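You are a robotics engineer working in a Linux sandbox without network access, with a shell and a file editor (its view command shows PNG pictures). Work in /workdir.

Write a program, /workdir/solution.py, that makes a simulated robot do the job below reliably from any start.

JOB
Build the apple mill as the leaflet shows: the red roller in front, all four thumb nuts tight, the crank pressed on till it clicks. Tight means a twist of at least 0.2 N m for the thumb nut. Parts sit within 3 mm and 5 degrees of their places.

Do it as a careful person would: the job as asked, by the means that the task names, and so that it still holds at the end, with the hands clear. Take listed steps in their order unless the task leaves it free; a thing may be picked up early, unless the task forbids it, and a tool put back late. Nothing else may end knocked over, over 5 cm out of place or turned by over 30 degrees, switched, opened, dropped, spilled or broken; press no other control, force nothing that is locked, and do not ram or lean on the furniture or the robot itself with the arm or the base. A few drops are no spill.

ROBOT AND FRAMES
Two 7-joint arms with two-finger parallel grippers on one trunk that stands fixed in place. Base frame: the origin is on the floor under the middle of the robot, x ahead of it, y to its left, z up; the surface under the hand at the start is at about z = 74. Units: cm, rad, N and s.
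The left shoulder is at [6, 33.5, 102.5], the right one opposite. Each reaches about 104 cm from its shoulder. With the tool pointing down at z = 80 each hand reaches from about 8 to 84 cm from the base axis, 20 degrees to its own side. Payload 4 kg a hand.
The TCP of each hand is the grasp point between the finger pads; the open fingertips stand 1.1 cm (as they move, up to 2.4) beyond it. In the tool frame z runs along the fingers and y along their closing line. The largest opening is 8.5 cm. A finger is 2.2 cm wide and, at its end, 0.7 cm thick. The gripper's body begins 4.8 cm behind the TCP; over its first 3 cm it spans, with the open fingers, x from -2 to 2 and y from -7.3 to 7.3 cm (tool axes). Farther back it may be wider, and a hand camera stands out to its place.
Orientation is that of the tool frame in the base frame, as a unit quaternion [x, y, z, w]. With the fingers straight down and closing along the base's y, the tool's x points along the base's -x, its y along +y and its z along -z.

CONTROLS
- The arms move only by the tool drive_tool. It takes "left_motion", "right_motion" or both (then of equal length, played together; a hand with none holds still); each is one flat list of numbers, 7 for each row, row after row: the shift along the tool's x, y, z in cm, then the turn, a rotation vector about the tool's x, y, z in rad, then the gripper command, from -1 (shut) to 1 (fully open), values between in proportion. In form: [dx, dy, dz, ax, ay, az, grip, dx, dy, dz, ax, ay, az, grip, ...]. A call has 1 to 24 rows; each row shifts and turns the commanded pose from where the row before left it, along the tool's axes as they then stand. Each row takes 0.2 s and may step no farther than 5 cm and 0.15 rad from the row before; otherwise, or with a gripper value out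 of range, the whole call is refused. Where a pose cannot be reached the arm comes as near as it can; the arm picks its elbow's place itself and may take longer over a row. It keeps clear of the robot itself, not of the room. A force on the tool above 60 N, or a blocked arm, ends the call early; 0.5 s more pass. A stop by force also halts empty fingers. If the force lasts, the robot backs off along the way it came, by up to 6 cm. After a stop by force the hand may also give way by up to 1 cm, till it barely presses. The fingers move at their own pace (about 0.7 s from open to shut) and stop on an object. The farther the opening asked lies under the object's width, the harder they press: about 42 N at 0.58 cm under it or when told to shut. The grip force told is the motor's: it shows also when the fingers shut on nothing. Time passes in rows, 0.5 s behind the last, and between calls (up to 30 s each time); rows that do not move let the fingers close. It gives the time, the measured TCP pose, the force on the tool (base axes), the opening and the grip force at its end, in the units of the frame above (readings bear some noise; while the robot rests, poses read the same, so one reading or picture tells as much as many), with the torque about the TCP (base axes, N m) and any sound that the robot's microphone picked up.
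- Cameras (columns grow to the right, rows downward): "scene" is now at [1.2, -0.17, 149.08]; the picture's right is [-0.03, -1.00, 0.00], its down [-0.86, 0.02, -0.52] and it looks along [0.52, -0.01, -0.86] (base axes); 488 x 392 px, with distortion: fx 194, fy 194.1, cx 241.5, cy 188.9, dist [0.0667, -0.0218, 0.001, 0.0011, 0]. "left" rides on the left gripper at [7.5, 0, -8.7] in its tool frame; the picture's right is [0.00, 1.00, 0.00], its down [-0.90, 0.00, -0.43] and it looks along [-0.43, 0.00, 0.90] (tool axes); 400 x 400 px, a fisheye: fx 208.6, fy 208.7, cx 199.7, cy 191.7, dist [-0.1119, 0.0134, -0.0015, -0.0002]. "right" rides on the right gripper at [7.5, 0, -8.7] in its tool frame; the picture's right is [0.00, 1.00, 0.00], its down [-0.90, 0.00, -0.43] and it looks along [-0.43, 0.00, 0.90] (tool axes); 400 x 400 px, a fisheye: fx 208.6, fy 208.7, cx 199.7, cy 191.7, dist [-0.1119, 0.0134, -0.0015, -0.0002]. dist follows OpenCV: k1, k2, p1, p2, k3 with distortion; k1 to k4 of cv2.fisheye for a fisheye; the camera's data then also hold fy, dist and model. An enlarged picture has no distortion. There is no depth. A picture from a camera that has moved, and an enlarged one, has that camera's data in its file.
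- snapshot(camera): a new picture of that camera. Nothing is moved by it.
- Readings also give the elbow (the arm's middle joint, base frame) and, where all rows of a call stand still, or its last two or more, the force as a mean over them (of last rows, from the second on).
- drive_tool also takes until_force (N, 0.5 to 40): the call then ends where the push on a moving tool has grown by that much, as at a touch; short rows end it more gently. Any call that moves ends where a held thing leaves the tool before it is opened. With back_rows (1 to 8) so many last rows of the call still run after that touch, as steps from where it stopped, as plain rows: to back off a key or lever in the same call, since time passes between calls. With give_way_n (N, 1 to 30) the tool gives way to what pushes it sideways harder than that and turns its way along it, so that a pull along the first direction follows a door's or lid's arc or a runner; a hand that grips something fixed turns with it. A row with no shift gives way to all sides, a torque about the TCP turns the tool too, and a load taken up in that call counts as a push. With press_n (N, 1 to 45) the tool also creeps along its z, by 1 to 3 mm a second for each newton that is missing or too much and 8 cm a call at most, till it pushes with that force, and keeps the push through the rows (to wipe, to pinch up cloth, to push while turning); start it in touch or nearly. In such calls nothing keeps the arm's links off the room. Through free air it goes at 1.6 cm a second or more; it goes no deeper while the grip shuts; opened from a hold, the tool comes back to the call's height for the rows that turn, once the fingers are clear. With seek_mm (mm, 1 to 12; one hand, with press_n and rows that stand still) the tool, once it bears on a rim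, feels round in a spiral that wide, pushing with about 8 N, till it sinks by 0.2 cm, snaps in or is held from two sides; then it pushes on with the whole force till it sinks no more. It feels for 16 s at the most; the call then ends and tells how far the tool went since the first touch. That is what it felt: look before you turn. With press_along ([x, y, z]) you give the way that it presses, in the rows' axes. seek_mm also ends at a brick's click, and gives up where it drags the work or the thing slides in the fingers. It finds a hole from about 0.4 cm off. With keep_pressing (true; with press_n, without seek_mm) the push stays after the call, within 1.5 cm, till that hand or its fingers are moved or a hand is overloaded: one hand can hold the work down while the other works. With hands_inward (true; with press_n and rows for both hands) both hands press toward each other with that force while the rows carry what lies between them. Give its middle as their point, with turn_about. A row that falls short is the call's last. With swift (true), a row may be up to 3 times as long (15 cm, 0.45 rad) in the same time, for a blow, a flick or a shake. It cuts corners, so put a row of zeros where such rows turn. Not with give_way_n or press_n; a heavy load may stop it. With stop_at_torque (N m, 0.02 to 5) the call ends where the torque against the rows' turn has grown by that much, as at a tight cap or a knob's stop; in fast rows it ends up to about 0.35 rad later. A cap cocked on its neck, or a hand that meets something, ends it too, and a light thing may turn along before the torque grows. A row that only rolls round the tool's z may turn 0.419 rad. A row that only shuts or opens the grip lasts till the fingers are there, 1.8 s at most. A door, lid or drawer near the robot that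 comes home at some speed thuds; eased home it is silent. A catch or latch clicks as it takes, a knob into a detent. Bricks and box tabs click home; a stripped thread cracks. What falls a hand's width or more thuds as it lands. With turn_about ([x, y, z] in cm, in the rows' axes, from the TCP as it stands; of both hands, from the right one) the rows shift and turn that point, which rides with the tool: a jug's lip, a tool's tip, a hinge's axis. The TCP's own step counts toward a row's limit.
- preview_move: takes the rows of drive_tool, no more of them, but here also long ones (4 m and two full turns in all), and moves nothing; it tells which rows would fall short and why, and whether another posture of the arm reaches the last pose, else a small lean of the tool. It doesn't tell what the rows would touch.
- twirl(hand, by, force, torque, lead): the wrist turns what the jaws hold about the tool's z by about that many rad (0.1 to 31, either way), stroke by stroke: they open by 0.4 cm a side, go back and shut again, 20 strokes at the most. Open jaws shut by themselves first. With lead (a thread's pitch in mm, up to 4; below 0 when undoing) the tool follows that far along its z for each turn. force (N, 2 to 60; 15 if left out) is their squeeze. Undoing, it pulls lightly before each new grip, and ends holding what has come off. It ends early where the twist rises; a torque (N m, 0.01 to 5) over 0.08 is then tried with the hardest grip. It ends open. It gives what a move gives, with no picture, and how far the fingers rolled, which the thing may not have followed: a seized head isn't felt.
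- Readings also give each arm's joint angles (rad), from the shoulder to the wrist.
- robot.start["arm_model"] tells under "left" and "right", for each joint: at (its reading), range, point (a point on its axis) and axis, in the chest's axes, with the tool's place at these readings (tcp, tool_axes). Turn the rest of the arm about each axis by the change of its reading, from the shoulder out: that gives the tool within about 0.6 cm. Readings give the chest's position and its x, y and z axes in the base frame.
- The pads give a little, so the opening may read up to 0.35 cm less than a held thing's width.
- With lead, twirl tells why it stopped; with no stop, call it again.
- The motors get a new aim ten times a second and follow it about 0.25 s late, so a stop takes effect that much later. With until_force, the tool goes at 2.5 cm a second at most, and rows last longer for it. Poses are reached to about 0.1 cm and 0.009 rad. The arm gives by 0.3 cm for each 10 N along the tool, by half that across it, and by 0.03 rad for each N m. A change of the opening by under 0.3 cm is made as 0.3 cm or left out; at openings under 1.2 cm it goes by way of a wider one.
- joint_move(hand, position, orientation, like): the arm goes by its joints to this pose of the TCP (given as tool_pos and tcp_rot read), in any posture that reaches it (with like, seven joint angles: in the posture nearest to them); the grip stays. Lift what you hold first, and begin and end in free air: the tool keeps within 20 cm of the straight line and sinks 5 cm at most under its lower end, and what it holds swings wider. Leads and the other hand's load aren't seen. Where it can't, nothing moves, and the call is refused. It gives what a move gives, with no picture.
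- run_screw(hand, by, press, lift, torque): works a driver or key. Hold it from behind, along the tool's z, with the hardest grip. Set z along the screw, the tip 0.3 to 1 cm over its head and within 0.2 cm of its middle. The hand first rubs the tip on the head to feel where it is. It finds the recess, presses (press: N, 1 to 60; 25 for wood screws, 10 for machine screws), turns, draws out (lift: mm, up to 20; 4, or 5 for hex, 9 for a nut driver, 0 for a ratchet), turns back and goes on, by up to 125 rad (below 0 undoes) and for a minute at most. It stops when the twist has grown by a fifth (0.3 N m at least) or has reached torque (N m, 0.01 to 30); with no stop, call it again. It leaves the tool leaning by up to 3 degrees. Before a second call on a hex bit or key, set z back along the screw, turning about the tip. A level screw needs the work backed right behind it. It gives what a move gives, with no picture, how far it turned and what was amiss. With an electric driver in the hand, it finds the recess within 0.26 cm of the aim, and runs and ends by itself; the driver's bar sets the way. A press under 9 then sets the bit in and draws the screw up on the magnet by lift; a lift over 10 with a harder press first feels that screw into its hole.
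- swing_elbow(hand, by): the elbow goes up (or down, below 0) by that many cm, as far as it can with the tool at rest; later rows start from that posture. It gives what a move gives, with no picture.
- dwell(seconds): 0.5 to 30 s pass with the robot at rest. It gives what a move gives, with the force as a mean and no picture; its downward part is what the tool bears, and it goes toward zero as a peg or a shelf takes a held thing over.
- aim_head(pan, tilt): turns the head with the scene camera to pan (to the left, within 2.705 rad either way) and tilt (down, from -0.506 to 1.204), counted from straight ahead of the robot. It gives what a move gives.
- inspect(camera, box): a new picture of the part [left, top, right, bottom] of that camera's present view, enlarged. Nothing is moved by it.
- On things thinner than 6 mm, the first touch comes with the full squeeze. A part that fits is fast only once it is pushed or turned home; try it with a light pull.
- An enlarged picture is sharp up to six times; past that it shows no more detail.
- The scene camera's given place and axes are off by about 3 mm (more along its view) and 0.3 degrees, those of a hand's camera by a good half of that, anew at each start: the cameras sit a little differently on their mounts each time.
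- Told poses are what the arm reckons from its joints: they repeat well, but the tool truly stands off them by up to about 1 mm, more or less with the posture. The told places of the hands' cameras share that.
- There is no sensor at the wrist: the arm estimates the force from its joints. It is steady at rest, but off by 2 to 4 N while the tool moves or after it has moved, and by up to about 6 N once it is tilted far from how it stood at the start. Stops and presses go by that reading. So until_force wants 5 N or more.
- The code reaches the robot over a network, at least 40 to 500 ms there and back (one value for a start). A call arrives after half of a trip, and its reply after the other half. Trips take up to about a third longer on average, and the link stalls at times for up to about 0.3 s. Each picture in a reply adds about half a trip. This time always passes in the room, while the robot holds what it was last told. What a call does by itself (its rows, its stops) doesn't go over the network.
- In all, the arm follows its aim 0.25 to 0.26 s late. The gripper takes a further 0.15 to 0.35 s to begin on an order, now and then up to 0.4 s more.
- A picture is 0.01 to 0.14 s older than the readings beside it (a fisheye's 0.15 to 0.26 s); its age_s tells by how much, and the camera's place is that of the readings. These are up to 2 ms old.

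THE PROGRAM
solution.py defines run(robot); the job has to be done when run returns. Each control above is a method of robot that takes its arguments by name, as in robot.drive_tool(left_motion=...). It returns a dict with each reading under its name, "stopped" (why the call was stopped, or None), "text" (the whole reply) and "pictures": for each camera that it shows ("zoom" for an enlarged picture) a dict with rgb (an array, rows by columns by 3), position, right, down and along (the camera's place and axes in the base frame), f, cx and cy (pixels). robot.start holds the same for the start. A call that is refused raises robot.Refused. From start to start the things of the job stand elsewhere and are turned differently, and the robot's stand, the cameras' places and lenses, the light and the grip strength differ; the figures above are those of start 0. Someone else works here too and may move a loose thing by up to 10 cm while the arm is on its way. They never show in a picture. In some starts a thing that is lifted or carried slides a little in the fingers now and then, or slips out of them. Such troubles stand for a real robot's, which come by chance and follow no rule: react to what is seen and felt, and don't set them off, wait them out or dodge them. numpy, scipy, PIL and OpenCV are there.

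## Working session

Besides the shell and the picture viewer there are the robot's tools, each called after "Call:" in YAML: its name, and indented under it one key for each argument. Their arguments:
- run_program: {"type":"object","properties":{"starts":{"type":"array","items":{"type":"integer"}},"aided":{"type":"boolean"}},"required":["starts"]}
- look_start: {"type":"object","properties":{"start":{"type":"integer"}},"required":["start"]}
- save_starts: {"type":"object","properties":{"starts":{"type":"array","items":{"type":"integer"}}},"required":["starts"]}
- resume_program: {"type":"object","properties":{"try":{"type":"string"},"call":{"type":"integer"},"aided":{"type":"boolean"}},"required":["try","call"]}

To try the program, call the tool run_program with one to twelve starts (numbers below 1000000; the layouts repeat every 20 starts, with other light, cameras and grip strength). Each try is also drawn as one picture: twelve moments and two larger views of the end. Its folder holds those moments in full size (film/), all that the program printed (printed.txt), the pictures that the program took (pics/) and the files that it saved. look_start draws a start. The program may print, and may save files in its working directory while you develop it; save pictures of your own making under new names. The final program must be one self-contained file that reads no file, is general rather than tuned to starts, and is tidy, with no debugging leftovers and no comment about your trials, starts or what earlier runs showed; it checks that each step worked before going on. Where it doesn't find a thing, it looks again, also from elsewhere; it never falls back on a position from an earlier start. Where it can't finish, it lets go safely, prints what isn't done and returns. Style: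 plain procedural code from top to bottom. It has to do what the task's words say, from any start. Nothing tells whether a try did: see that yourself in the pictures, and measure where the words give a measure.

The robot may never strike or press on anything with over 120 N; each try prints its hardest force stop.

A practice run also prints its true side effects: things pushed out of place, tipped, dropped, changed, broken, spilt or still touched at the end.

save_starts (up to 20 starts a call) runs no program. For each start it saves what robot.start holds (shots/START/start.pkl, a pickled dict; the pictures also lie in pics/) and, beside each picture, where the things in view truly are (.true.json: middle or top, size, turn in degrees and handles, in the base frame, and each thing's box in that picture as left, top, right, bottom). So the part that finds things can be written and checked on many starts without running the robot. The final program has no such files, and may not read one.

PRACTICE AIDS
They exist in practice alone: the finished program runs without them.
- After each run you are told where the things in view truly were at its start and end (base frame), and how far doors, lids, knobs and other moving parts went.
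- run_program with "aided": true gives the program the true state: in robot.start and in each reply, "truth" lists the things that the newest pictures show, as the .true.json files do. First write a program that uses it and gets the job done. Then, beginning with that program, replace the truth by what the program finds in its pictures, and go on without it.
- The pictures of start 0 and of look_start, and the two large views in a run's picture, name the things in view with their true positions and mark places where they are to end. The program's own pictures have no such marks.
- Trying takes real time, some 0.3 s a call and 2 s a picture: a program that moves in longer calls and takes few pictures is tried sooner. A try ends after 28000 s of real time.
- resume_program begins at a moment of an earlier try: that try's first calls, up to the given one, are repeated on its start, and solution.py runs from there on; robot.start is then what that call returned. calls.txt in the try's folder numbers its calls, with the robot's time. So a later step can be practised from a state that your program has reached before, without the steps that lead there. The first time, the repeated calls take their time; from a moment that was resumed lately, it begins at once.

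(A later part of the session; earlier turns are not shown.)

```bash
cd /workdir; cat src/60_look* src/70_grip*
```

```text
# ---------------------------------------------------------------- looking

WANTED = {"hopper": 1, "pan": 1, "red roller": 1, "white roller": 1, "crank": 1, "bar": 2, "block": 4, "nut": 4}


def mill(hand=None):
    """The frame's pose, as this hand reckons it."""
    known = state[hand]["mill"] if hand else None
    return state["mill"] if known is None else known


def box_round(view, points):
    """A box of the picture's shape that takes in the points as far as the picture goes."""
    pixels = project(view, points)
    size = np.array(view["rgb"].shape[1::-1], float)
    low, high = np.clip(pixels.min(axis=0), 0, size), np.clip(pixels.max(axis=0), 0, size)
    half = size / 2 * np.clip(((high - low) / size).max(), 1 / 6, 0.66)
    middle = np.clip((low + high) / 2, half, size - half)
    return [int(v) for v in np.r_[middle - half, middle + half]]


def cube(middle, half):
    return middle + np.asarray(half) * (np.indices((2, 2, 2)).reshape(3, -1).T * 2 - 1)


def round_about(kind, T, margin):
    """Points that enclose a part with a margin to its sides."""
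    return (carry(T, SHAPES[kind]["corners"])[:, None] + cube(0, (margin, margin, 0))).reshape(-1, 3)


def hand_view(hand, points):
    """An enlarged picture of these points from the hand's camera, with the tool's pose at that time."""
    arm = state[hand]
    play(hand, [arm["aim"]])
    box = box_round(dict(arm["lens"], T=tool(hand) @ arm["mount"]), points)
    view = view_of(command("inspect", camera=hand, box=box)["pictures"]["zoom"])
    view["tool"] = view["T"] @ inv(arm["mount"])
    view["T"] = view["T"] @ arm["correction"]
    view["blockers"] = [(gripper_shape(round(max(opening(hand), 0.0), 1))["sight"], view["tool"])]
    return view


def looking_at(hand, point, distance, yaw, lean=0.0):
    """The tool pose that puts a point in the middle of the hand camera's picture."""
    T = pose(yaw=yaw, pitch=-lean) @ DOWN
    return shifted(T, point - carry(T @ state[hand]["mount"], distance * UP))


def scene_view(points):
    box = box_round(state["scene"], points)
    view = view_of(command("inspect", camera="scene", box=box)["pictures"]["zoom"])
    view["T"] = shifted(view["T"], state["scene shift"])
    return view


def best_of(found):
    return max(found, key=lambda item: item[0], default=(0.0, None))


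def find_frame():
    """The frame's pose from the head camera."""
    shape = SHAPES["frame"]
    for pan, tilt in ((0.0, 1.0), (0.25, 0.85), (-0.25, 0.85)):
        command("aim_head", pan=pan, tilt=tilt)
        wide = state["scene"] = view_of(command("snapshot", camera="scene")["pictures"]["scene"])
        state["scene shift"] = np.zeros(3)
        middle = np.array([50.0, 0.0, state["table"]])
        wide["table"] = table_colour(wide, middle)
        for rough in silhouette_peaks(shape, pose(), wide, colour_mask(wide, "green"), middle, (25, 35), 0.1)[:3]:
            view = scene_view(cube(rough[:3, 3] + 6 * UP, (16, 16, 7)))
            T, _ = align(shape, rough, view, np.arange(0, 360, 4) - yaw_of(rough), 36)
            T = onto_level(T, view, state["table"])
            T, edges, _ = fit(shape, T, [view], (2, 2, 0.3, 1e-3, 1e-3, 0.1))
            if edges > 0.55:
                return T
    raise Mishap("the frame is not in sight")


def find_leaflet():
    """The leaflet stands behind the work; it is only wanted as something to keep clear of."""
    shape, wide = SHAPES["leaflet"], state["scene"]
    known = covered(wide, obstacles())
    mask = colour_mask(wide, "grey")
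    found = []
    for x in np.arange(8, 32, 3.0):
        for y in np.arange(-40, 41, 3.0):
            T = mill() @ pose((x, y, 0))
            foot = [project(wide, carry(T, rectangle(*span, 0))) for span in ((0, 9, -21, 21), (-3, 9, -26, 26))]
            inside, whole = [paint(np.zeros_like(mask), [p]) * (1 - known) for p in foot]
            found.append(((mask * inside).sum() / (inside.sum() + 1) - (mask * (whole - inside)).sum() / (whole.sum() - inside.sum() + 1), T))
    rough = best_of(found)[1]
    view = scene_view(carry(rough, cube((9, 0, 12), (14, 27, 14))))
    found = []
    for back in np.arange(-4, 9, 1.5):
        T, _ = align(shape, rough @ pose((back, 0, 0)), view, np.arange(-16, 17, 2), 30, obstacles())
        T, edges, _ = fit(shape, onto_level(T, view, rough[2, 3]), [view], (2, 2, 0.1, 1e-3, 1e-3, 0.1), obstacles())
        found.append((edges, T))
    return best_of(found)[1]


def calibrate(hand):
    """Looks at the frame from several sides to learn how the camera sits and where this arm reckons the frame."""
    arm, shape, sights = state[hand], SHAPES["frame"], []
    others = [(s, T) for s, T in obstacles() if s is not shape]
    for yaw, distance, lean in ((20, 40, 0), (90, 25, -10), (180, 34, -15), (270, 25, -10), (200, 22, -20)):
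        try:
            travel(hand, looking_at(hand, carry(mill(), (0, 0, 9)), distance, SIDE[hand] * yaw, lean))
        except Mishap:
            continue
        view = hand_view(hand, round_about("frame", mill(), 1.0))
        rough = [align(shape, shifted(mill(), rise * UP), view, (-1, 0, 1), 21, others) for rise in np.arange(-1.5, 1.6, 0.5)]
        T, edges, _ = fit(shape, max(rough, key=lambda found: found[1])[0], [view], (1, 1, 1, 0.03, 0.03, 0.03), others)
        note("cal", hand, round(edges, 2), six(T))
        if edges > 0.5:
            arm.setdefault("table", table_colour(view, mill()[:3, 3]))
            sights.append((view["T"], inv(view["T"]) @ T @ pose(9 * UP)))

    def errors(x):
        frame = level @ small_move(x[6:]) @ pose(9 * UP)
        misfit = [as_move(inv(frame) @ camera @ small_move(x[:6]) @ seen) / np.repeat([0.03, 0.003], 3) for camera, seen in sights]
        return np.concatenate(misfit + [x / np.array([0.2] * 3 + [0.003] * 3 + [2, 2, 0.12, 5e-4, 5e-4, 0.05])])

    if len(sights) < 2:
        raise Mishap("the " + hand + " hand's camera did not show the frame")
    level = pose(np.r_[mill()[:2, 3], TABLE], yaw_of(mill()))
    x = least_squares(errors, np.zeros(12)).x
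    arm["correction"], arm["mill"] = small_move(x[:6]), level @ small_move(x[6:])
    note("correction", hand, six(arm["correction"]), six(arm["mill"]))
    adopt_frame(arm["mill"])


def adopt_frame(T):
    """Takes a better pose of the frame, and shifts all that was seen together with it."""
    if not state["built"]:
        by = T[:3, 3] - state["mill"][:3, 3]
        state["scene shift"] = state["scene shift"] + by
        for thing in state["fixed"] + state["loose"]:
            thing["T"] = T if thing["kind"] == "frame" else shifted(thing["T"], by)
    state["mill"], state["table"] = T, T[2, 3]


def middle_of(thing):
    corners = SHAPES[thing["kind"]]["corners"]
    return carry(thing["T"], (corners.min(axis=0) + corners.max(axis=0)) / 2)


def missing(kind):
    return WANTED[kind] - sum(thing["kind"] == kind for thing in state["built"] + state["loose"])


def is_new(thing, instead_of=None):
    """Whether a find lies on the table and is none of the parts that are known already."""
    x, y, _ = carry(inv(mill()), thing["T"][:3, 3])
    known = [other for other in state["loose"] if other is not instead_of]
    return -26 < x < 38 and abs(y) < 60 and all(norm(middle_of(thing) - middle_of(other)) > 2 for other in known)


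def note_parts(views):
    """Adds the parts that these pictures show and that are not yet known; upright ones are the likelier."""
    for kind in WANTED:
        if missing(kind) > 0:
            found = [item for view in views for item in detect(kind, view, view["middle"], view["half"], obstacles())]
            for score, T in sorted(found, key=lambda item: -item[0] - 0.15 * (kind != "crank" and item[1][2, 2] > 0.9)):
                if score > 0.4 and missing(kind) > 0 and is_new(dict(kind=kind, T=T)):
                    state["loose"].append(dict(kind=kind, T=T))
                    note("found", kind, round(score, 2), six(T))


def find_rack(views):
    """The rack, by the red roller that lies in it, and the rollers in their slots."""
    red = best_of([item for view in views
                   for item in detect("red roller", view, view["middle"], view["half"], obstacles(), [pose(3.1 * UP)])])
    if red[0] < 0.4:
        return
    view = scene_view(cube(red[1][:3, 3], (13, 13, 3)))
    found = []
    for slot in (-3.9, 3.9):
        T = pose(red[1][:3, 3] - 3.1 * UP, yaw_of(red[1])) @ pose((-slot, 0, 0))
        rollers = [(SHAPES["red roller"], red[1]), (SHAPES["white roller"], T @ pose((-slot, 0, 3.1)))]
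        T, edges, _ = fit(SHAPES["rack"], T, [view], (0.5, 0.5, 0.01, 1e-3, 1e-3, 0.05), obstacles() + rollers)
        found.append((edges, (T, slot)))
    T, slot = best_of(found)[1]
    state["fixed"].append(dict(kind="rack", T=T))
    state["loose"] += [dict(kind="red roller", T=red[1], perched=True),
                       dict(kind="white roller", T=T @ pose((-slot, 0, 3.1)), perched=True)]


def survey():
    """With both arms aside, looks over the whole table with the head camera."""
    for hand in SIDE:
        park(hand)
    views = []
    for x in (-11, 19):
        for y in (-40, 0, 40):
            middle = carry(mill(), (x, y, 0))
            view = scene_view(cube(middle + 3 * UP, (19, 25, 3)))
            views.append(dict(view, middle=middle, half=(20, 26), table=table_colour(view, mill()[:3, 3])))
    if not any(thing["kind"] == "rack" for thing in state["fixed"]):
        find_rack(views)
    note_parts(views)


def look_over(spot):
    """Looks straight down on a spot of the table with the hand that gets there best, and notes what lies there."""
    options = []
    for hand in SIDE:
        for yaw in range(0, 360, 45):
            T = looking_at(hand, spot, 38, yaw, -20)
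            cost = 3 * strain(hand, T) + 0.2 * apart(T, tool(hand))[1] + 0.5 * (hand != state["busy"])
            if strain(hand, T) < 1 and hand_clearance(T, OPEN, obstacles(), 2.0) >= 2.0:
                options.append((-cost, (hand, T)))
    if options:
        hand, T = best_of(options)[1]
        take_over(hand)
        state[hand]["gap"] = OPEN
        travel(hand, T)
        view = hand_view(hand, cube(spot, (18, 18, 0)))
        show(view, obstacles(), "over")
        note_parts([dict(view, middle=spot, half=(18, 18), table=table_colour(view, spot))])


def search(kind, near):
    """Looks for a kind of part until none is missing: near a point, with the head, then all over with the hands."""
    near = np.r_[near[:2], state["table"]]
    spots = [carry(mill(), (x, y, 0)) for x in (-12, 16) for y in (-48, -24, 0, 24, 48)]
    look_over(near)
    if missing(kind) > 0:
        survey()
    for spot in sorted(spots, key=lambda spot: norm(spot - near)):
        if missing(kind) > 0:
            look_over(spot)
# ---------------------------------------------------------------- picking up

X, Y = np.eye(3)[:2]
PINCHES = {"pan": [((-9.3, 0, 3.3), Y, 2.2)], "hopper": [((0, 0, 8.2), X, 1.6)],
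           "block": [((0, 0, 1.3), Y, 1.6), ((0, 0, 1.3), X, 2.4), ((0, 0, 1.3), UP, 2.6)],
           "white roller": [((0, 0, -0.4), X, 4.5)], "red roller": [((0, 0, -0.4), X, 4.5)],
           "bar": [((x, 0, 0.5), way, width) for x in (0, 2.5, -2.5, 5.5, -5.5) for way, width in ((Y, 2.2), (UP, 1.0))],
           "nut": [((0, 0, 1.05), pose(yaw=yaw)[:3, 0], 2.65) for yaw in range(0, 180, 30)] + [((0, 0, 0.84), UP, 1.7)],
           "crank": [((0, -1.3, 0), UP, 2.6), ((0, -2.0, 0), X, 2.6), ((0, -1.2, 0), Y, 2.4),
                     ((6.9, -3.5, 0), X, 1.9), ((6.9, -3.5, 0), UP, 1.9), ((3.6, -0.4, 0), Y, 0.8)]}


def grip(tip, yaw, pitch, width, cost=0.0, roll=0.0):
    """A way to hold a part: the tool's pose in the part's axes, with the fingertips at tip."""
    T = pose(tip, roll=roll) @ pose(yaw=yaw, pitch=pitch) @ DOWN @ pose(-fingertip(width) * UP)
    return dict(T=T, width=width, cost=cost)


def grips_for(kind):
    """The ways to hold a part that serve to put it in."""
    leans = (0, 15, -15)
    if kind == "pan":
        return [grip((-9.3, 0, 2.6), yaw, sense * lean, 2.2, lean / 100) for yaw, sense in ((0, -1), (180, 1)) for lean in (15, 25)]
    if kind == "block":
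        return [grip((0, 0, 1.55 + abs(lean) / 60), yaw, lean, width, abs(lean) / 30 + (width > 2))
                for yaw, width in ((0, 1.6), (180, 1.6), (90, 2.4), (270, 2.4)) for lean in leans]
    if kind == "bar":
        return [grip((0, 0, 1.12 + abs(lean) / 55), yaw, lean, 0.8, abs(lean) / 15) for yaw in (90, 270) for lean in leans]
    if kind == "nut":
        return [grip((0, 0, 0.55), yaw, 0, 2.65) for yaw in range(0, 360, 30)]
    if kind == "hopper":
        return [grip((0, 0, 7.6), yaw, lean, 1.6, abs(lean) / 30) for yaw in (90, 270) for lean in leans]
    if kind == "crank":
        flat = [grip((0.5, -1.0, 0), yaw, sense * lean, 2.6, abs(lean - 40) / 30, 90)
                for yaw, sense in ((0, -1), (180, 1)) for lean in (30, 40, 50)]
        return flat + [grip((0, -1.9, -0.45 * up), yaw, sense * up * lean, 2.6, abs(lean - 30) / 30, 90 - 90 * up)
                       for up in (1, -1) for yaw, sense in ((90, -1), (270, 1)) for lean in (22, 30)]
    return [grip((0, 0, -1.0), yaw, lean, 4.5, abs(lean) / 30) for yaw in (90, 270) for lean in leans]


def rough_grips(thing):
    """Ways to take a part however it lies, with the fingers closing level; they only serve to lay it better."""
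    T, grips = thing["T"], []
    pinches = [(carry(T, point), T[:3, :3] @ closing, width, 0.0) for point, closing, width in PINCHES[thing["kind"]]]
    if thing["kind"] == "block":
        lines = [pose(yaw=yaw)[:3, 0] for yaw in range(0, 180, 15)]
        pinches += [(middle_of(thing), line, np.ptp(carry(T, SHAPES["block"]["corners"]) @ line), 2.0) for line in lines]
    for point, line, width, cost in pinches:
        heading = np.degrees(np.arctan2(line[1], line[0]))
        for yaw in (heading - 90, heading + 90) if abs(line[2]) < 0.25 else ():
            for lean in (0, 15, -15, 30, -30, 40, -40, 50, -50) if cost == 0 else (0, 15, -15):
                tip = point + 0.6 * pose(yaw=yaw, pitch=lean)[:3, :3] @ -UP
                tip[2] = max(tip[2], state["table"] + 0.25 + 1.1 * abs(np.sin(np.radians(lean))))
                way = grip(tip, yaw, lean, width, cost + abs(lean) / 60)
                grips.append(dict(way, T=inv(T) @ way["T"]))
    return grips


def backed_off(T, by):
    return T @ pose(-by * UP)


def choose_grip(thing, grips, goals):
    """The best hand, grip, opening and goal for taking a part to one of the goals, or None.

    A goal is a cost and a pose in the frame's axes."""
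    around, options = obstacles(thing), []
    for way in grips:
        pick = thing["T"] @ way["T"]
        reach = {hand: max(strain(hand, backed_off(pick, by)) for by in (0, 8)) for hand in SIDE}
        puts = [(cost, goal, mill() @ goal @ way["T"]) for cost, goal in goals]
        puts = [(cost, goal, put) for cost, goal, put in puts if put[2, 2] < -0.45]
        if min(reach.values()) >= 1 or pick[2, 2] > -0.45 or not puts:
            continue
        rooms = [(min(hand_clearance(backed_off(pick, by), gap, around, 1.0) for gap in (way["width"], wide) for by in (0, 3, 7))
                  + 0.1 * (wide - way["width"]), wide) for wide in way["width"] + np.array([2.4, 1.6, 1.0])]
        room, wide = max(rooms)
        for goal_cost, goal, put in puts if room > 0.4 else []:
            room_there = min(hand_clearance(put, gap, around, 0.6) for gap in (way["width"], way["width"] + 0.9))
            for hand in SIDE:
                effort = max(reach[hand], strain(hand, put), strain(hand, backed_off(put, 6)))
                if effort < 1 and room_there > 0.05:
                    cost = way["cost"] + goal_cost + 4 * effort ** 2 - 2 * room - 2 * room_there
                    cost += 0.13 * apart(pick, put)[1] + 0.5 * (hand != state["busy"]) - 0.01 * SIDE[hand] * (pick + put)[1, 3]
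                    options.append((-cost, dict(way, hand=hand, wide=wide, goal=goal, cost=cost)))
    return best_of(options)[1]


def twins(kind, T):
    """The poses that look the same as this one."""
    period = SHAPES[kind]["period"] or 90
    return [T @ pose(yaw=turn) for turn in range(0, 360, period)]


def nearest_twin(kind, T, like):
    if SHAPES[kind]["period"] == 0:
        return T @ pose(yaw=yaw_of(inv(T) @ like))
    return min(twins(kind, T), key=lambda twin: apart(twin, like)[1])


def free_spot(kind, near, without=None):
    """A place on the table, in the frame's axes, with room round it for a part and a hand."""
    taken = np.vstack([carry(inv(mill()) @ T, shape["skin"]) for shape, T in obstacles(without)])
    near, radius, spots = carry(inv(mill()), near), SHAPES[kind]["radius"], []
    for x in np.arange(-20 + radius, 24, 2.0):
        for y in np.arange(-54 + radius, 55 - radius, 2.0):
            room = (norm(taken[:, :2] - (x, y), axis=1) - np.minimum(taken[:, 2], 9.0)).min() - radius
            effort = min(strain(hand, mill() @ pose((x, y, 3)) @ DOWN) for hand in SIDE)
            spots.append((min(room, 4.0) - 0.06 * norm(near[:2] - (x, y)) - 5 * effort, np.array([x, y, 0])))
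    return best_of(spots)[1]


def resting_goals(kind, spot):
    """The ways to lay a part on a spot, the handier ones at less cost."""
    return [(3.0 * rank, twin) for rank, rest in enumerate(SHAPES[kind]["rests"][:3])
            for yaw in range(0, 360, 45) for twin in twins(kind, pose(spot + 0.15 * UP, yaw) @ rest)[:2]]


def plan_for(thing, goals):
    """A plan to take a part to its place or, failing that, to where and how it can be gripped better."""
    plan = choose_grip(thing, grips_for(thing["kind"]), goals)
    if plan is None:
        spot = free_spot(thing["kind"], thing["T"][:3, 3], thing)
        plan = choose_grip(thing, rough_grips(thing), resting_goals(thing["kind"], spot))
        return plan and dict(plan, aside=True)
    return dict(plan, aside=False)


def forget(thing):
    state["loose"] = [other for other in state["loose"] if other is not thing]


def look_again(hand, thing):
    """Measures a part anew from close by; tells whether it is there."""
    kind, others = thing["kind"], obstacles(thing)
    shape, was = SHAPES[kind], thing["T"]
    view = hand_view(hand, round_about(kind, was, 2.2))
    view["table"] = state[hand]["table"]
    ground = np.r_[was[:2, 3], mill(hand)[2, 3]]
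    if thing.get("perched"):
        found = []
        for turn in (0, 180) if kind == "red roller" else (0,):
            T, _ = align(shape, was @ pose(yaw=turn), view, (-1, 0, 1), 12, others)
            T, score, _ = fit(shape, onto_level(T, view, was[2, 3]), [view], (0.3, 0.3, 0.03, 0.003, 0.003, 0.02), others)
            found.append((score - 0.1, T))
    else:
        found = detect(kind, view, ground, (2.0, 2.0), others, guesses=[shifted(was, (ground[2] - state["table"]) * UP)])
    score, T = best_of([(score, T) for score, T in found if is_new(dict(kind=kind, T=T), thing)])
    note("look", kind, np.array([f[0] for f in found[:4]]), None if T is None else six(nearest_twin(kind, T, was) @ inv(was) @ pose(was[:3, 3])) - np.r_[was[:3, 3], 0, 0, 0])
    show(view, [(shape, was if T is None else T)], "look " + kind)
    if score > 0.35:
        thing["T"] = nearest_twin(kind, T, was)
    return score > 0.35


def pick_up(thing, goals):
    """Goes to a part, looks, grips and lifts it."""
    kind = thing["kind"]
    for _ in range(3):
        plan = plan_for(thing, goals)
        if plan is None:
            state["lost"] = thing
            raise Mishap("there is no way to grip the " + kind)
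        hand, was = plan["hand"], thing["T"]
        arm = state[hand]
        note("plan", kind, hand, "aside" if plan["aside"] else "", six(plan["T"]), plan["wide"], round(plan["cost"], 1))
        take_over(hand)
        above = backed_off(was @ plan["T"], 8)
        arm["gap"] = OPEN if hand_clearance(above, OPEN, obstacles()) > 1.4 else plan["wide"]
        travel(hand, above)
        if not look_again(hand, thing):
            state["lost"] = thing
            raise Mishap("the " + kind + " is not where it was")
        distance, angle = apart(was, thing["T"])
        if distance < 0.8 and angle < 0.15:
            break
    else:
        raise Mishap("the looks at the " + kind + " do not agree")
    pick = thing["T"] @ plan["T"]
    arm["gap"] = plan["wide"]
    settle(hand, backed_off(pick, 7.0), 0.12)
    if go(hand, pick, 0.5, until_force=8.0)["stopped"] or apart(pick, tool(hand))[0] > 0.4:
        raise Mishap("the fingers did not get down to the " + kind)
    set_fingers(hand, 0.0)
    note("gripped", opening(hand), plan["width"], six(inv(pick) @ tool(hand)))
    if abs(opening(hand) - plan["width"]) > (0.4 * plan["width"] if plan["aside"] else 0.3):
        set_fingers(hand, plan["wide"])
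        raise Mishap("the fingers did not close on the " + kind + " as meant")
    taken = inv(tool(hand)) @ thing["T"]
    taken[1, 3] = inv(plan["T"])[1, 3]
    lay = shifted(inv(mill(hand)) @ thing["T"], 0.15 * UP)
    arm["held"] = dict(plan, kind=kind, T=taken, taken=taken, lay=lay, perched=thing.get("perched"), failures=0)
    forget(thing)
    go(hand, shifted(pick, 4.0 * UP), 1.0)


def release(hand):
    arm = state[hand]
    width, arm["held"] = arm["held"]["width"], None
    set_fingers(hand, width + 0.9)
    go(hand, backed_off(arm["aim"], 7), 1.5)


def set_aside(hand, goal):
    """Lays the held part on the table at a pose in the frame's axes."""
    held = state[hand]["held"]
    put = mill(hand) @ goal @ inv(held["T"])
    travel(hand, shifted(put, 2.0 * UP))
    go(hand, shifted(put, -0.8 * UP), 0.25, until_force=6.0)
    release(hand)
    perched = held["perched"] and goal is held["lay"]
    state["loose"].append(dict(kind=held["kind"], T=shifted(mill() @ goal, -0.15 * UP), perched=perched))
```

```bash
cd /workdir; cat src/80_place* src/90_job*; cat dev/hooks.py dev/build.sh dev/off.py
```

```text
# ---------------------------------------------------------------- putting in

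HOVER = {"block": 1.8, "white roller": 1.8, "red roller": 1.8, "bar": 2.5, "nut": 1.6, "hopper": 1.8}


def fit_held(held, view):
    """The held part's pose in a picture, where it was taken or else where it has slid to; and how well it fits."""
    shape, at = SHAPES[held["kind"]], view["tool"]
    reaches = (14, 8, 5, 3, 2, 2)
    part, edges, _ = fit(shape, at @ held["T"], [view], (0.15, 0.05, 0.03, 0.01, 0.03, 0.02), obstacles(), reaches, at, at @ held["taken"])
    starts = [shifted(at @ held["T"], -sunk * UP) for sunk in (0, 0.4, 0.8)]
    slid, more, _ = max((fit(shape, T, [view], (0.5, 0.05, 0.5, 0.02, 0.2, 0.05), obstacles(), reaches, at) for T in starts),
                        key=lambda found: found[1])
    note("   wide", round(edges, 2), round(more, 2), six(inv(at) @ slid @ inv(held["taken"])))
    if more > edges + 0.06:
        held["taken"] = inv(at) @ slid
        return slid, more
    return part, edges


def see_held(hand, place):
    """One picture of the held part and the frame renews the poses of both."""
    arm = state[hand]
    held, frame, goal = arm["held"], SHAPES["frame"], mill(hand) @ place
    shape = SHAPES[held["kind"]]
    view = hand_view(hand, np.vstack([round_about(held["kind"], tool(hand) @ held["T"], 0.5), cube(goal[:3, 3], (4.5, 4.5, 1))]))
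    part, edges = fit_held(held, view)
    held["T"] = inv(view["tool"]) @ part
    others = [(s, at) for s, at in obstacles() if s is not frame] + [(shape, part)]
    arm["seen"], frame_edges, m = fit(frame, mill(hand), [view], (0.08, 0.08, 0.03, 0.001, 0.001, 0.002), others, axes=pose(goal[:3, 3]))
    note("held", round(edges, 2), six(held["T"] @ inv(held["taken"])), "frame", round(frame_edges, 2), m, carry(arm["seen"] @ inv(mill(hand)), goal[:3, 3]) - goal[:3, 3], round(yaw_of(arm["seen"]) - yaw_of(mill(hand)), 2), true_of(held["kind"], part))
    show(view, [(shape, part), (frame, arm["seen"])], "held " + held["kind"])
    if edges < 0.35:
        raise Mishap("the " + held["kind"] + " does not lie in the fingers as it was taken")


def tool_for(hand, place):
    """The tool's pose that has the held part at this pose in the frame's axes."""
    return state[hand]["seen"] @ place @ inv(state[hand]["held"]["T"])


def part_at(hand):
    """The held part's pose in the frame's axes."""
    return inv(state[hand]["seen"]) @ tool(hand) @ state[hand]["held"]["T"]


def line_up(hand, place):
    """Brings the held part to a pose in free air, by pictures."""
    state[hand]["seen"] = mill(hand)
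    travel(hand, tool_for(hand, place))
    for _ in range(3):
        see_held(hand, place)
        distance, angle = apart(part_at(hand), place)
        note("off", six(inv(place) @ part_at(hand)))
        settle(hand, tool_for(hand, place))
        if distance < 0.2 and angle < 0.025:
            break


def short_of(hand, place, way):
    return (place - part_at(hand))[:3, 3] @ way


def press(hand, way, newtons, rows=2, **options):
    """Pushes along a direction of the frame's axes; gives the reply's text."""
    along = [float(v) for v in tool(hand)[:3, :3].T @ mill(hand)[:3, :3] @ way]
    return play(hand, [state[hand]["aim"]] * rows, press_n=newtons, press_along=along, **options)["text"]


def feel_in(hand, place, way, enough):
    """Moves the held part along a direction to within enough of its place, feeling for the way in if it meets a rim."""
    go(hand, tool_for(hand, shifted(place, 0.5 * way)), 0.2, until_force=7.0)
    note("down", six(inv(place) @ part_at(hand)), force(hand))
    if short_of(hand, place, way) > enough:
        caught = "held from two sides" in press(hand, way, 10.0, seek_mm=3.0)
        note("seek", six(inv(place) @ part_at(hand)), force(hand))
        if short_of(hand, place, way) > enough + 0.3 * caught:
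            raise Mishap("the " + state[hand]["held"]["kind"] + " did not go in")


def look_at_place(hand, kind, place, starts, slack):
    """Fits a part that was let go, from starts near its place; gives its pose in the frame's axes."""
    shape, frame = SHAPES[kind], SHAPES["frame"]
    view = hand_view(hand, round_about(kind, mill(hand) @ place, 2.5))
    found = [fit(shape, mill(hand) @ T, [view], slack, obstacles(), (14, 8, 5, 3, 2, 2)) for T in starts]
    seen, edges, _ = found[int(np.argmax([edges + 0.08 * (i == 0) for i, (_, edges, _) in enumerate(found)]))]
    note("placed", kind, np.array([f[1] for f in found]), (inv(mill(hand)) @ seen - place)[:3, 3], six(inv(mill(hand) @ place) @ seen)[3:], true_of(kind, seen))
    show(view, [(shape, seen)] + obstacles(), "placed " + kind)
    if edges < 0.42:
        state["lost"] = dict(kind=kind, T=mill() @ place)
        raise Mishap("the " + kind + " is not to be seen in its place")
    return inv(mill(hand)) @ seen


def take_again(kind, seen, why):
    state["loose"].append(dict(kind=kind, T=mill() @ seen, perched=True))
    raise Mishap("the " + kind + " " + why)


def check_place(hand, kind, place):
    seen = look_at_place(hand, kind, place, [shifted(place, rise * UP) for rise in (0, 0.5, 1.0, 1.5)], (0.1, 0.1, 0.2, 0.03, 0.03, 0.03))
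    distance, angle = apart(place, seen)
    if distance > 0.35 or angle > 0.07:
        take_again(kind, seen, "does not sit in its place")


def slide_in_pan(hand, place):
    """Lowers the pan between the walls and slides it back to its stop."""
    line_up(hand, shifted(place, (-4, 0, 11.5)))
    go(hand, tool_for(hand, shifted(place, (-4, 0, 0.35))), 1.0, until_force=8.0)
    if short_of(hand, place, -UP) > 1.0:
        raise Mishap("the pan met something between the walls")
    go(hand, tool_for(hand, shifted(place, (0.6, 0, max(short_of(hand, place, -UP) - 0.1, 0.25)))), 0.3, until_force=6.0)
    note("slid", six(inv(place) @ part_at(hand)), force(hand))
    if short_of(hand, place, X) > 0.3:
        raise Mishap("the pan did not reach its stop")
    go(hand, shifted(state[hand]["aim"], -1.2 * UP), 0.15, until_force=6.0)
    release(hand)
    check_place(hand, "pan", place)


def lower_in(hand, kind, place):
    line_up(hand, shifted(place, HOVER[kind] * UP))
    feel_in(hand, place, -UP, 0.25)
    release(hand)
    check_place(hand, kind, place)


def turn_nut(hand, by, torque):
    """Twirls the nut between the fingers; tells whether the twist rose to the torque."""
    reply = command("twirl", hand=hand, by=by, force=20.0, torque=torque, lead=1.0)
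    state[hand].update(aim=tool(hand), gap=opening(hand), held=None)
    return "rose to the torque" in reply["text"]


def screw_on(hand, place):
    """Sets the nut on its stud and turns it till it sits on the bar and is tight."""
    arm, seen = state[hand], shifted(place, 0.6 * UP)
    line_up(hand, shifted(place, HOVER["nut"] * UP))
    feel_in(hand, place, -UP, 0.8)
    height = 0.6 + fingertip(2.65)
    for _ in range(8):
        stopped = turn_nut(hand, 31.0, 0.35)
        starts = [shifted(place, rise * UP) for rise in (max(seen[2, 3] - place[2, 3] - 0.2, 0), 0, 0.5)]
        seen = look_at_place(hand, "nut", place, starts, (0.06, 0.06, 0.4, 0.02, 0.02, 0.001))
        settle(hand, pose(carry(arm["seen"], np.r_[place[:2, 3], seen[2, 3] + height]), yaw_of(tool(hand) @ DOWN)) @ DOWN, 0.1)
        if stopped and seen[2, 3] - place[2, 3] < 0.2:
            turn_nut(hand, 1.0, 0.5)
            return go(hand, backed_off(arm["aim"], 7), 1.5)
    take_again("nut", seen, "did not come tight")


def press_on_crank(hand, place):
    """Slides the crank onto the shaft and presses till it clicks."""
    line_up(hand, shifted(place, -2.2 * Y))
    feel_in(hand, place, Y, 0.25)
    for newtons in (18.0, 28.0, 38.0, 45.0, 45.0):
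        clicked = any(word in press(hand, Y, newtons, 5) for word in ("snap", "click"))
        note("press", newtons, six(inv(place) @ part_at(hand)), force(hand))
        if clicked:
            break
    go(hand, tool_for(hand, place), 0.2)
    if not clicked:
        raise Mishap("the crank did not click")
    release(hand)


def hang_crank(hand, at):
    """Takes the crank by its handle, so that it hangs straight down, and draws its roller back to the middle."""
    place, arm = pose(at, pitch=90), state[hand]
    handle = mill(hand) @ place @ grip((7.4, -3.0, 0), 0, -45, 1.9, roll=90)["T"]
    arm["gap"] = 7.0
    travel(hand, backed_off(handle, 9))
    for _ in range(3):
        command("dwell", seconds=3.0)
        starts = [place @ pose(pitch=swing) for swing in (0, 4, -4, 8, -8, 12, -12, 18, -18)]
        seen = look_at_place(hand, "crank", place, starts, (0.04, 0.4, 0.04, 0.01, 0.1, 0.01))
        off = seen[1, 3] - at[1]
        if abs(off) < 0.13 and apart(place, seen)[1] < 0.04:
            return
        go(hand, shifted(handle, off * Y), 0.5, until_force=8.0)
        set_fingers(hand, 1.5)
        go(hand, handle, 0.1, until_force=10.0)
        set_fingers(hand, 7.0)
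        go(hand, backed_off(handle, 9), 1.5)


def put_in(hand, at):
    held = state[hand]["held"]
    kind, place = held["kind"], held["goal"]
    if kind == "pan":
        slide_in_pan(hand, place)
    elif kind == "nut":
        screw_on(hand, place)
    elif kind == "crank":
        press_on_crank(hand, place)
        hang_crank(hand, at)
        place = pose(at, pitch=90)
    else:
        lower_in(hand, kind, place)
    state["built"].append(dict(kind=kind, T=mill(hand) @ place))
# ---------------------------------------------------------------- the job

STEPS = ([("pan", (0.1, 0, 0.8))]
         + [("block", (x, y, 9.7)) for x in (2.6, -2.6) for y in (6.4, -6.4)]
         + [("white roller", (2.6, 0, 11.6)), ("red roller", (-2.6, 0, 11.6))]
         + [("bar", (0, y, 12.3)) for y in (6.4, -6.4)]
         + [("nut", (x, y, 13.3)) for x, y in ((6.2, 6.4), (-6.2, -6.4), (-6.2, 6.4), (6.2, -6.4))]
         + [("hopper", (0, 0, 13.3)), ("crank", (-2.6, -9.1, 11.6))])


def goals_for(kind, at):
    """The poses in the frame's axes that will do for a part, each with a cost."""
    if kind == "red roller":
        return [(abs(abs(pitch) - 45) / 30, pose(at, pitch=pitch)) for pitch in (-60, -45, -30, 30, 45, 60)]
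    if kind == "crank":
        return [(abs(swing) / 60, pose(at, pitch=90 + swing)) for swing in range(-90, 91, 15)]
    return [(0.0, twin) for twin in twins(kind, pose(at))]


def prepare():
    """Finds the frame and the parts, and learns how the hands' cameras sit."""
    for hand in SIDE:
        park(hand)
    state["mill"] = find_frame()
    state["fixed"].append(dict(kind="frame", T=state["mill"]))
    state["fixed"].append(dict(kind="leaflet", T=find_leaflet()))
    survey()
    for hand in ("right", "left"):
        take_over(hand)
        calibrate(hand)
    for kind in WANTED:
        if missing(kind) > 0:
            search(kind, carry(mill(), (15, 0, 0)))
    note("frame", six(mill("left")), six(mill("right")), {k: missing(k) for k in WANTED if missing(k)})


def back_out():
    """After a mishap, takes the hand a little way out of the work."""
    hand = state["busy"]
    arm = state[hand]
    if arm["held"]:
        arm["held"]["failures"] += 1
        go(hand, shifted(arm["aim"], 2.5 * (-Y if arm["held"]["kind"] == "crank" else UP)), 1.0)
    elif hand_clearance(arm["aim"], arm["gap"], obstacles(), 4.0) < 4.0:
        go(hand, backed_off(arm["aim"], 6), 1.5)


def fetch(kind, goals):
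    """Picks up the handiest part of a kind, after looking for any that has gone missing."""
    lost, state["lost"] = state["lost"], None
    if lost:
        forget(lost)
        search(lost["kind"], middle_of(lost))
    if not any(thing["kind"] == kind for thing in state["loose"]) and not lost:
        search(kind, mill()[:3, 3])
    things = [thing for thing in state["loose"] if thing["kind"] == kind]
    if not things:
        raise Mishap("no " + kind + " is in sight")
    things = [thing for thing in things if thing.get("perched")] or things
    plans = [choose_grip(thing, grips_for(kind), goals) for thing in things] if len(things) > 1 else [None]
    pick_up(things[int(np.argmin([plan["cost"] if plan else np.inf for plan in plans]))], goals)


def install(kind, at):
    """Gets one part into its place; gives None, or else what went wrong last."""
    trouble, troubled = None, False
    for _ in range(12):
        try:
            if troubled:
                troubled = False
                back_out()
            if not state[state["busy"]]["held"]:
                fetch(kind, goals_for(kind, at))
            hand = state["busy"]
            held = state[hand]["held"]
            if held["failures"] > 2:
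                set_aside(hand, held["lay"])
            elif held["aside"]:
                set_aside(hand, held["goal"])
            else:
                put_in(hand, at)
                return None
        except (Mishap, state["robot"].Refused) as mishap:
            note("MISHAP", mishap)
            trouble, troubled = mishap, True
    return trouble or "it could not be gripped well"


def clear_hands():
    """Lays down whatever is still held and parks both arms."""
    for hand in sorted(SIDE, key=lambda hand: hand != state["busy"]):
        try:
            if state[hand]["held"]:
                back_out()
                set_aside(hand, state[hand]["held"]["lay"])
            park(hand)
        except (Mishap, state["robot"].Refused) as mishap:
            print("The", hand, "hand is not parked:", mishap)


def run(robot):
    begin(robot)
    try:
        prepare()
        trouble = None
    except (Mishap, robot.Refused) as mishap:
        trouble = mishap
    for kind, at in STEPS:
        trouble = trouble or install(kind, at)
    clear_hands()
    if trouble:
        print("Stopped:", trouble)
        print("Not done:", ", ".join(kind for kind, _ in STEPS[len(state["built"]):]))
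    else:
        print("The apple mill is built.")

# ======================= dev hooks (not part of the final program)
import pickle, time, base64, zlib
np.set_printoptions(precision=2, suppress=True, linewidth=170)
DEV = dict(calls=0)
def note(*a):
    with open('log.txt', 'a') as f: print('[%d|%.0f]' % (DEV['calls'], state['reply']['t']), *a, file=f)
def six(T):
    return np.r_[T[:3, 3], np.degrees(as_move(T)[3:])]
_command = command
def command(name, **k):
    r = _command(name, **k); DEV['calls'] += 1
    extra = [l for l in r['text'].split('\n') if not any(l.startswith(p) for p in ('t:', 'left_', 'right_', 'chest', 'head pan', 'taken', 'left joints', 'right joints', 'truth')) and 'times; it has' not in l]
    if r['stopped'] or extra: note('   ', name, '|', (' / '.join(extra) or r['stopped']).replace('the force on the tool changed by as much as was asked', 'TOUCH').replace("; the commanded pose now lies on the row's line, as far along as the tool got", '')[:400])
    return r
def show(view, items, name):
    im = view['rgb'][..., ::-1].copy()
    im = cv2.resize(im, None, fx=1.5, fy=1.5, interpolation=cv2.INTER_CUBIC)
    for k, (sh, T) in enumerate(items):
        _, px, _ = seen_edges(sh, T, view, [it for it in items if it[1] is not T])
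        for u, v in (px + .5) * 1.5 - .5:
            cv2.circle(im, (int(u * 8), int(v * 8)), 6, [(255, 0, 255), (255, 255, 0)][k > 0], -1, cv2.LINE_AA, 3)
    if 'tool' in view: im = im[::-1, ::-1]
    name = '%03d_%s' % (DEV['calls'], name.replace(' ', ''))
    cv2.imwrite(name + '.jpg', im)
    pickle.dump(dict(view=slim(view), hand=state['busy'], gap=[opening(h) for h in SIDE], items=[([k for k in SHAPES if SHAPES[k] is s][0], T) for s, T in items],
                     world=[dict(t) for t in state['fixed'] + state['built'] + state['loose']]), open(name + '.pkl', 'wb'))
def slim(view):
    return {k: v for k, v in view.items() if k not in ('image', 'blockers')}
def checkpoint(name):
    s = {k: v for k, v in state.items() if k not in ('robot', 'reply')}
    def bare(v): return dict(slim(v), rgb=np.zeros_like(v['rgb']))
    s['scene'] = bare(s['scene'])
    for h in SIDE: s[h] = dict(s[h], lens=bare(s[h]['lens']))
    open('cp_%03d_%s.bin' % (DEV['calls'], name.replace(' ', '')), 'wb').write(zlib.compress(pickle.dumps((DEV['calls'], s))))
    note('CHECKPOINT', name)
def restore(robot):
    DEV['calls'], s = pickle.loads(zlib.decompress(base64.b64decode(RESUME)))
    state.clear(); state.update(s, robot=robot, reply=robot.start)
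RESUME = None
NAMES = {'pulp pan': 'pan', 'bearing block': 'block', 'drive roller': 'red roller', 'idle roller': 'white roller', 'clamp bar': 'bar', 'apple hopper': 'hopper', 'thumb nut': 'nut', 'mill crank': 'crank', 'mill leaflet': 'leaflet'}
def true_of(kind, T):
    tr = DEV.get('truth')
    if not tr: return ''
    m = middle_of(dict(kind=kind, T=T))
    c = [t for t in tr if NAMES.get(t['name']) == kind]
    if not c: return 'TRUE none'
    t = min(c, key=lambda t: norm(m - t['centre']))
    return 'TRUE %s yaw %s tilt %s' % (np.array(t['centre']) - m, t['yaw'], t['tilt'])
_command2 = command
def command(name, **k):
    r = _command2(name, **k)
    if r.get('truth'): DEV['truth'] = r['truth']['things'] if isinstance(r['truth'], dict) else r['truth']
    return r
_install = install
def install(kind, at):
    r = _install(kind, at)
    checkpoint(kind) if r is None else note('GAVE UP', kind)
    return r
_prepare = prepare
def prepare():
    _prepare(); checkpoint('ready')
_run = run
def run(robot):
    if not RESUME: return _run(robot)
    restore(robot)
    for kind, at in STEPS[len(state['built']):]:
        if install(kind, at): break
    clear_hands()
#!/bin/bash
# build.sh [extra dev files... | checkpoint.bin] : concatenates src into solution.py
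cd /workdir
python3 - "$@" <<'PY'
import glob,sys,base64
parts=[open(f).read().strip('\n') for f in sorted(glob.glob('src/*.py'))]
out='\n\n\n'.join(parts)+'\n'
for f in sys.argv[1:]:
    out+='\nRESUME = %r\n'%base64.b64encode(open(f,'rb').read()) if f.endswith('.bin') else '\n'+open(f).read()
open('solution.py','w').write(out)
compile(out,'solution.py','exec')
print(len(out.split('\n')),'lines')
PY
import glob
for f in sorted(glob.glob('/workdir/src/*.py'))+['/workdir/dev/hooks.py']: exec(compile(open(f).read(),f,'exec'))
def note(*a): print(*a)
def load(f): return pickle.load(open(f,'rb'))
def load_cp(f):
    DEV['calls'], s = pickle.loads(zlib.decompress(open(f,'rb').read())); state.clear(); state.update(s)
def dv(f):
    D=load(f); v=view_of(D['view']); v['T']=D['view']['T']
    if 'tool' in v:
        g=D['gap'][0] if D.get('hand','')=='left' else D['gap'][1] if D.get('hand','')=='right' else D['gap'][0]
        v['blockers']=[(gripper_shape(round(max(g,0),1))['sight'],v['tool'])]
    return v,D
def first(kind): return [t for t in state['loose'] if t['kind'] == kind][0]
import json
def pic(f):
    d=json.load(open(f[:-4]+'.json')); d['rgb']=cv2.imread(f)[...,::-1].copy(); return view_of(d)
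def draw(view,items,sc=1.5):
    im=cv2.resize(view['rgb'][...,::-1],None,fx=sc,fy=sc,interpolation=cv2.INTER_CUBIC)
    for k,(sh,T) in enumerate(items):
        _,px,_=seen_edges(sh,T,view,[it for it in items if it[1] is not T])
        for u,v in (px+.5)*sc-.5: cv2.circle(im,(int(u*8),int(v*8)),6,[(255,0,255),(255,255,0)][k>0],-1,cv2.LINE_AA,3)
    return im[::-1,::-1].copy() if 'tool' in view else im
```

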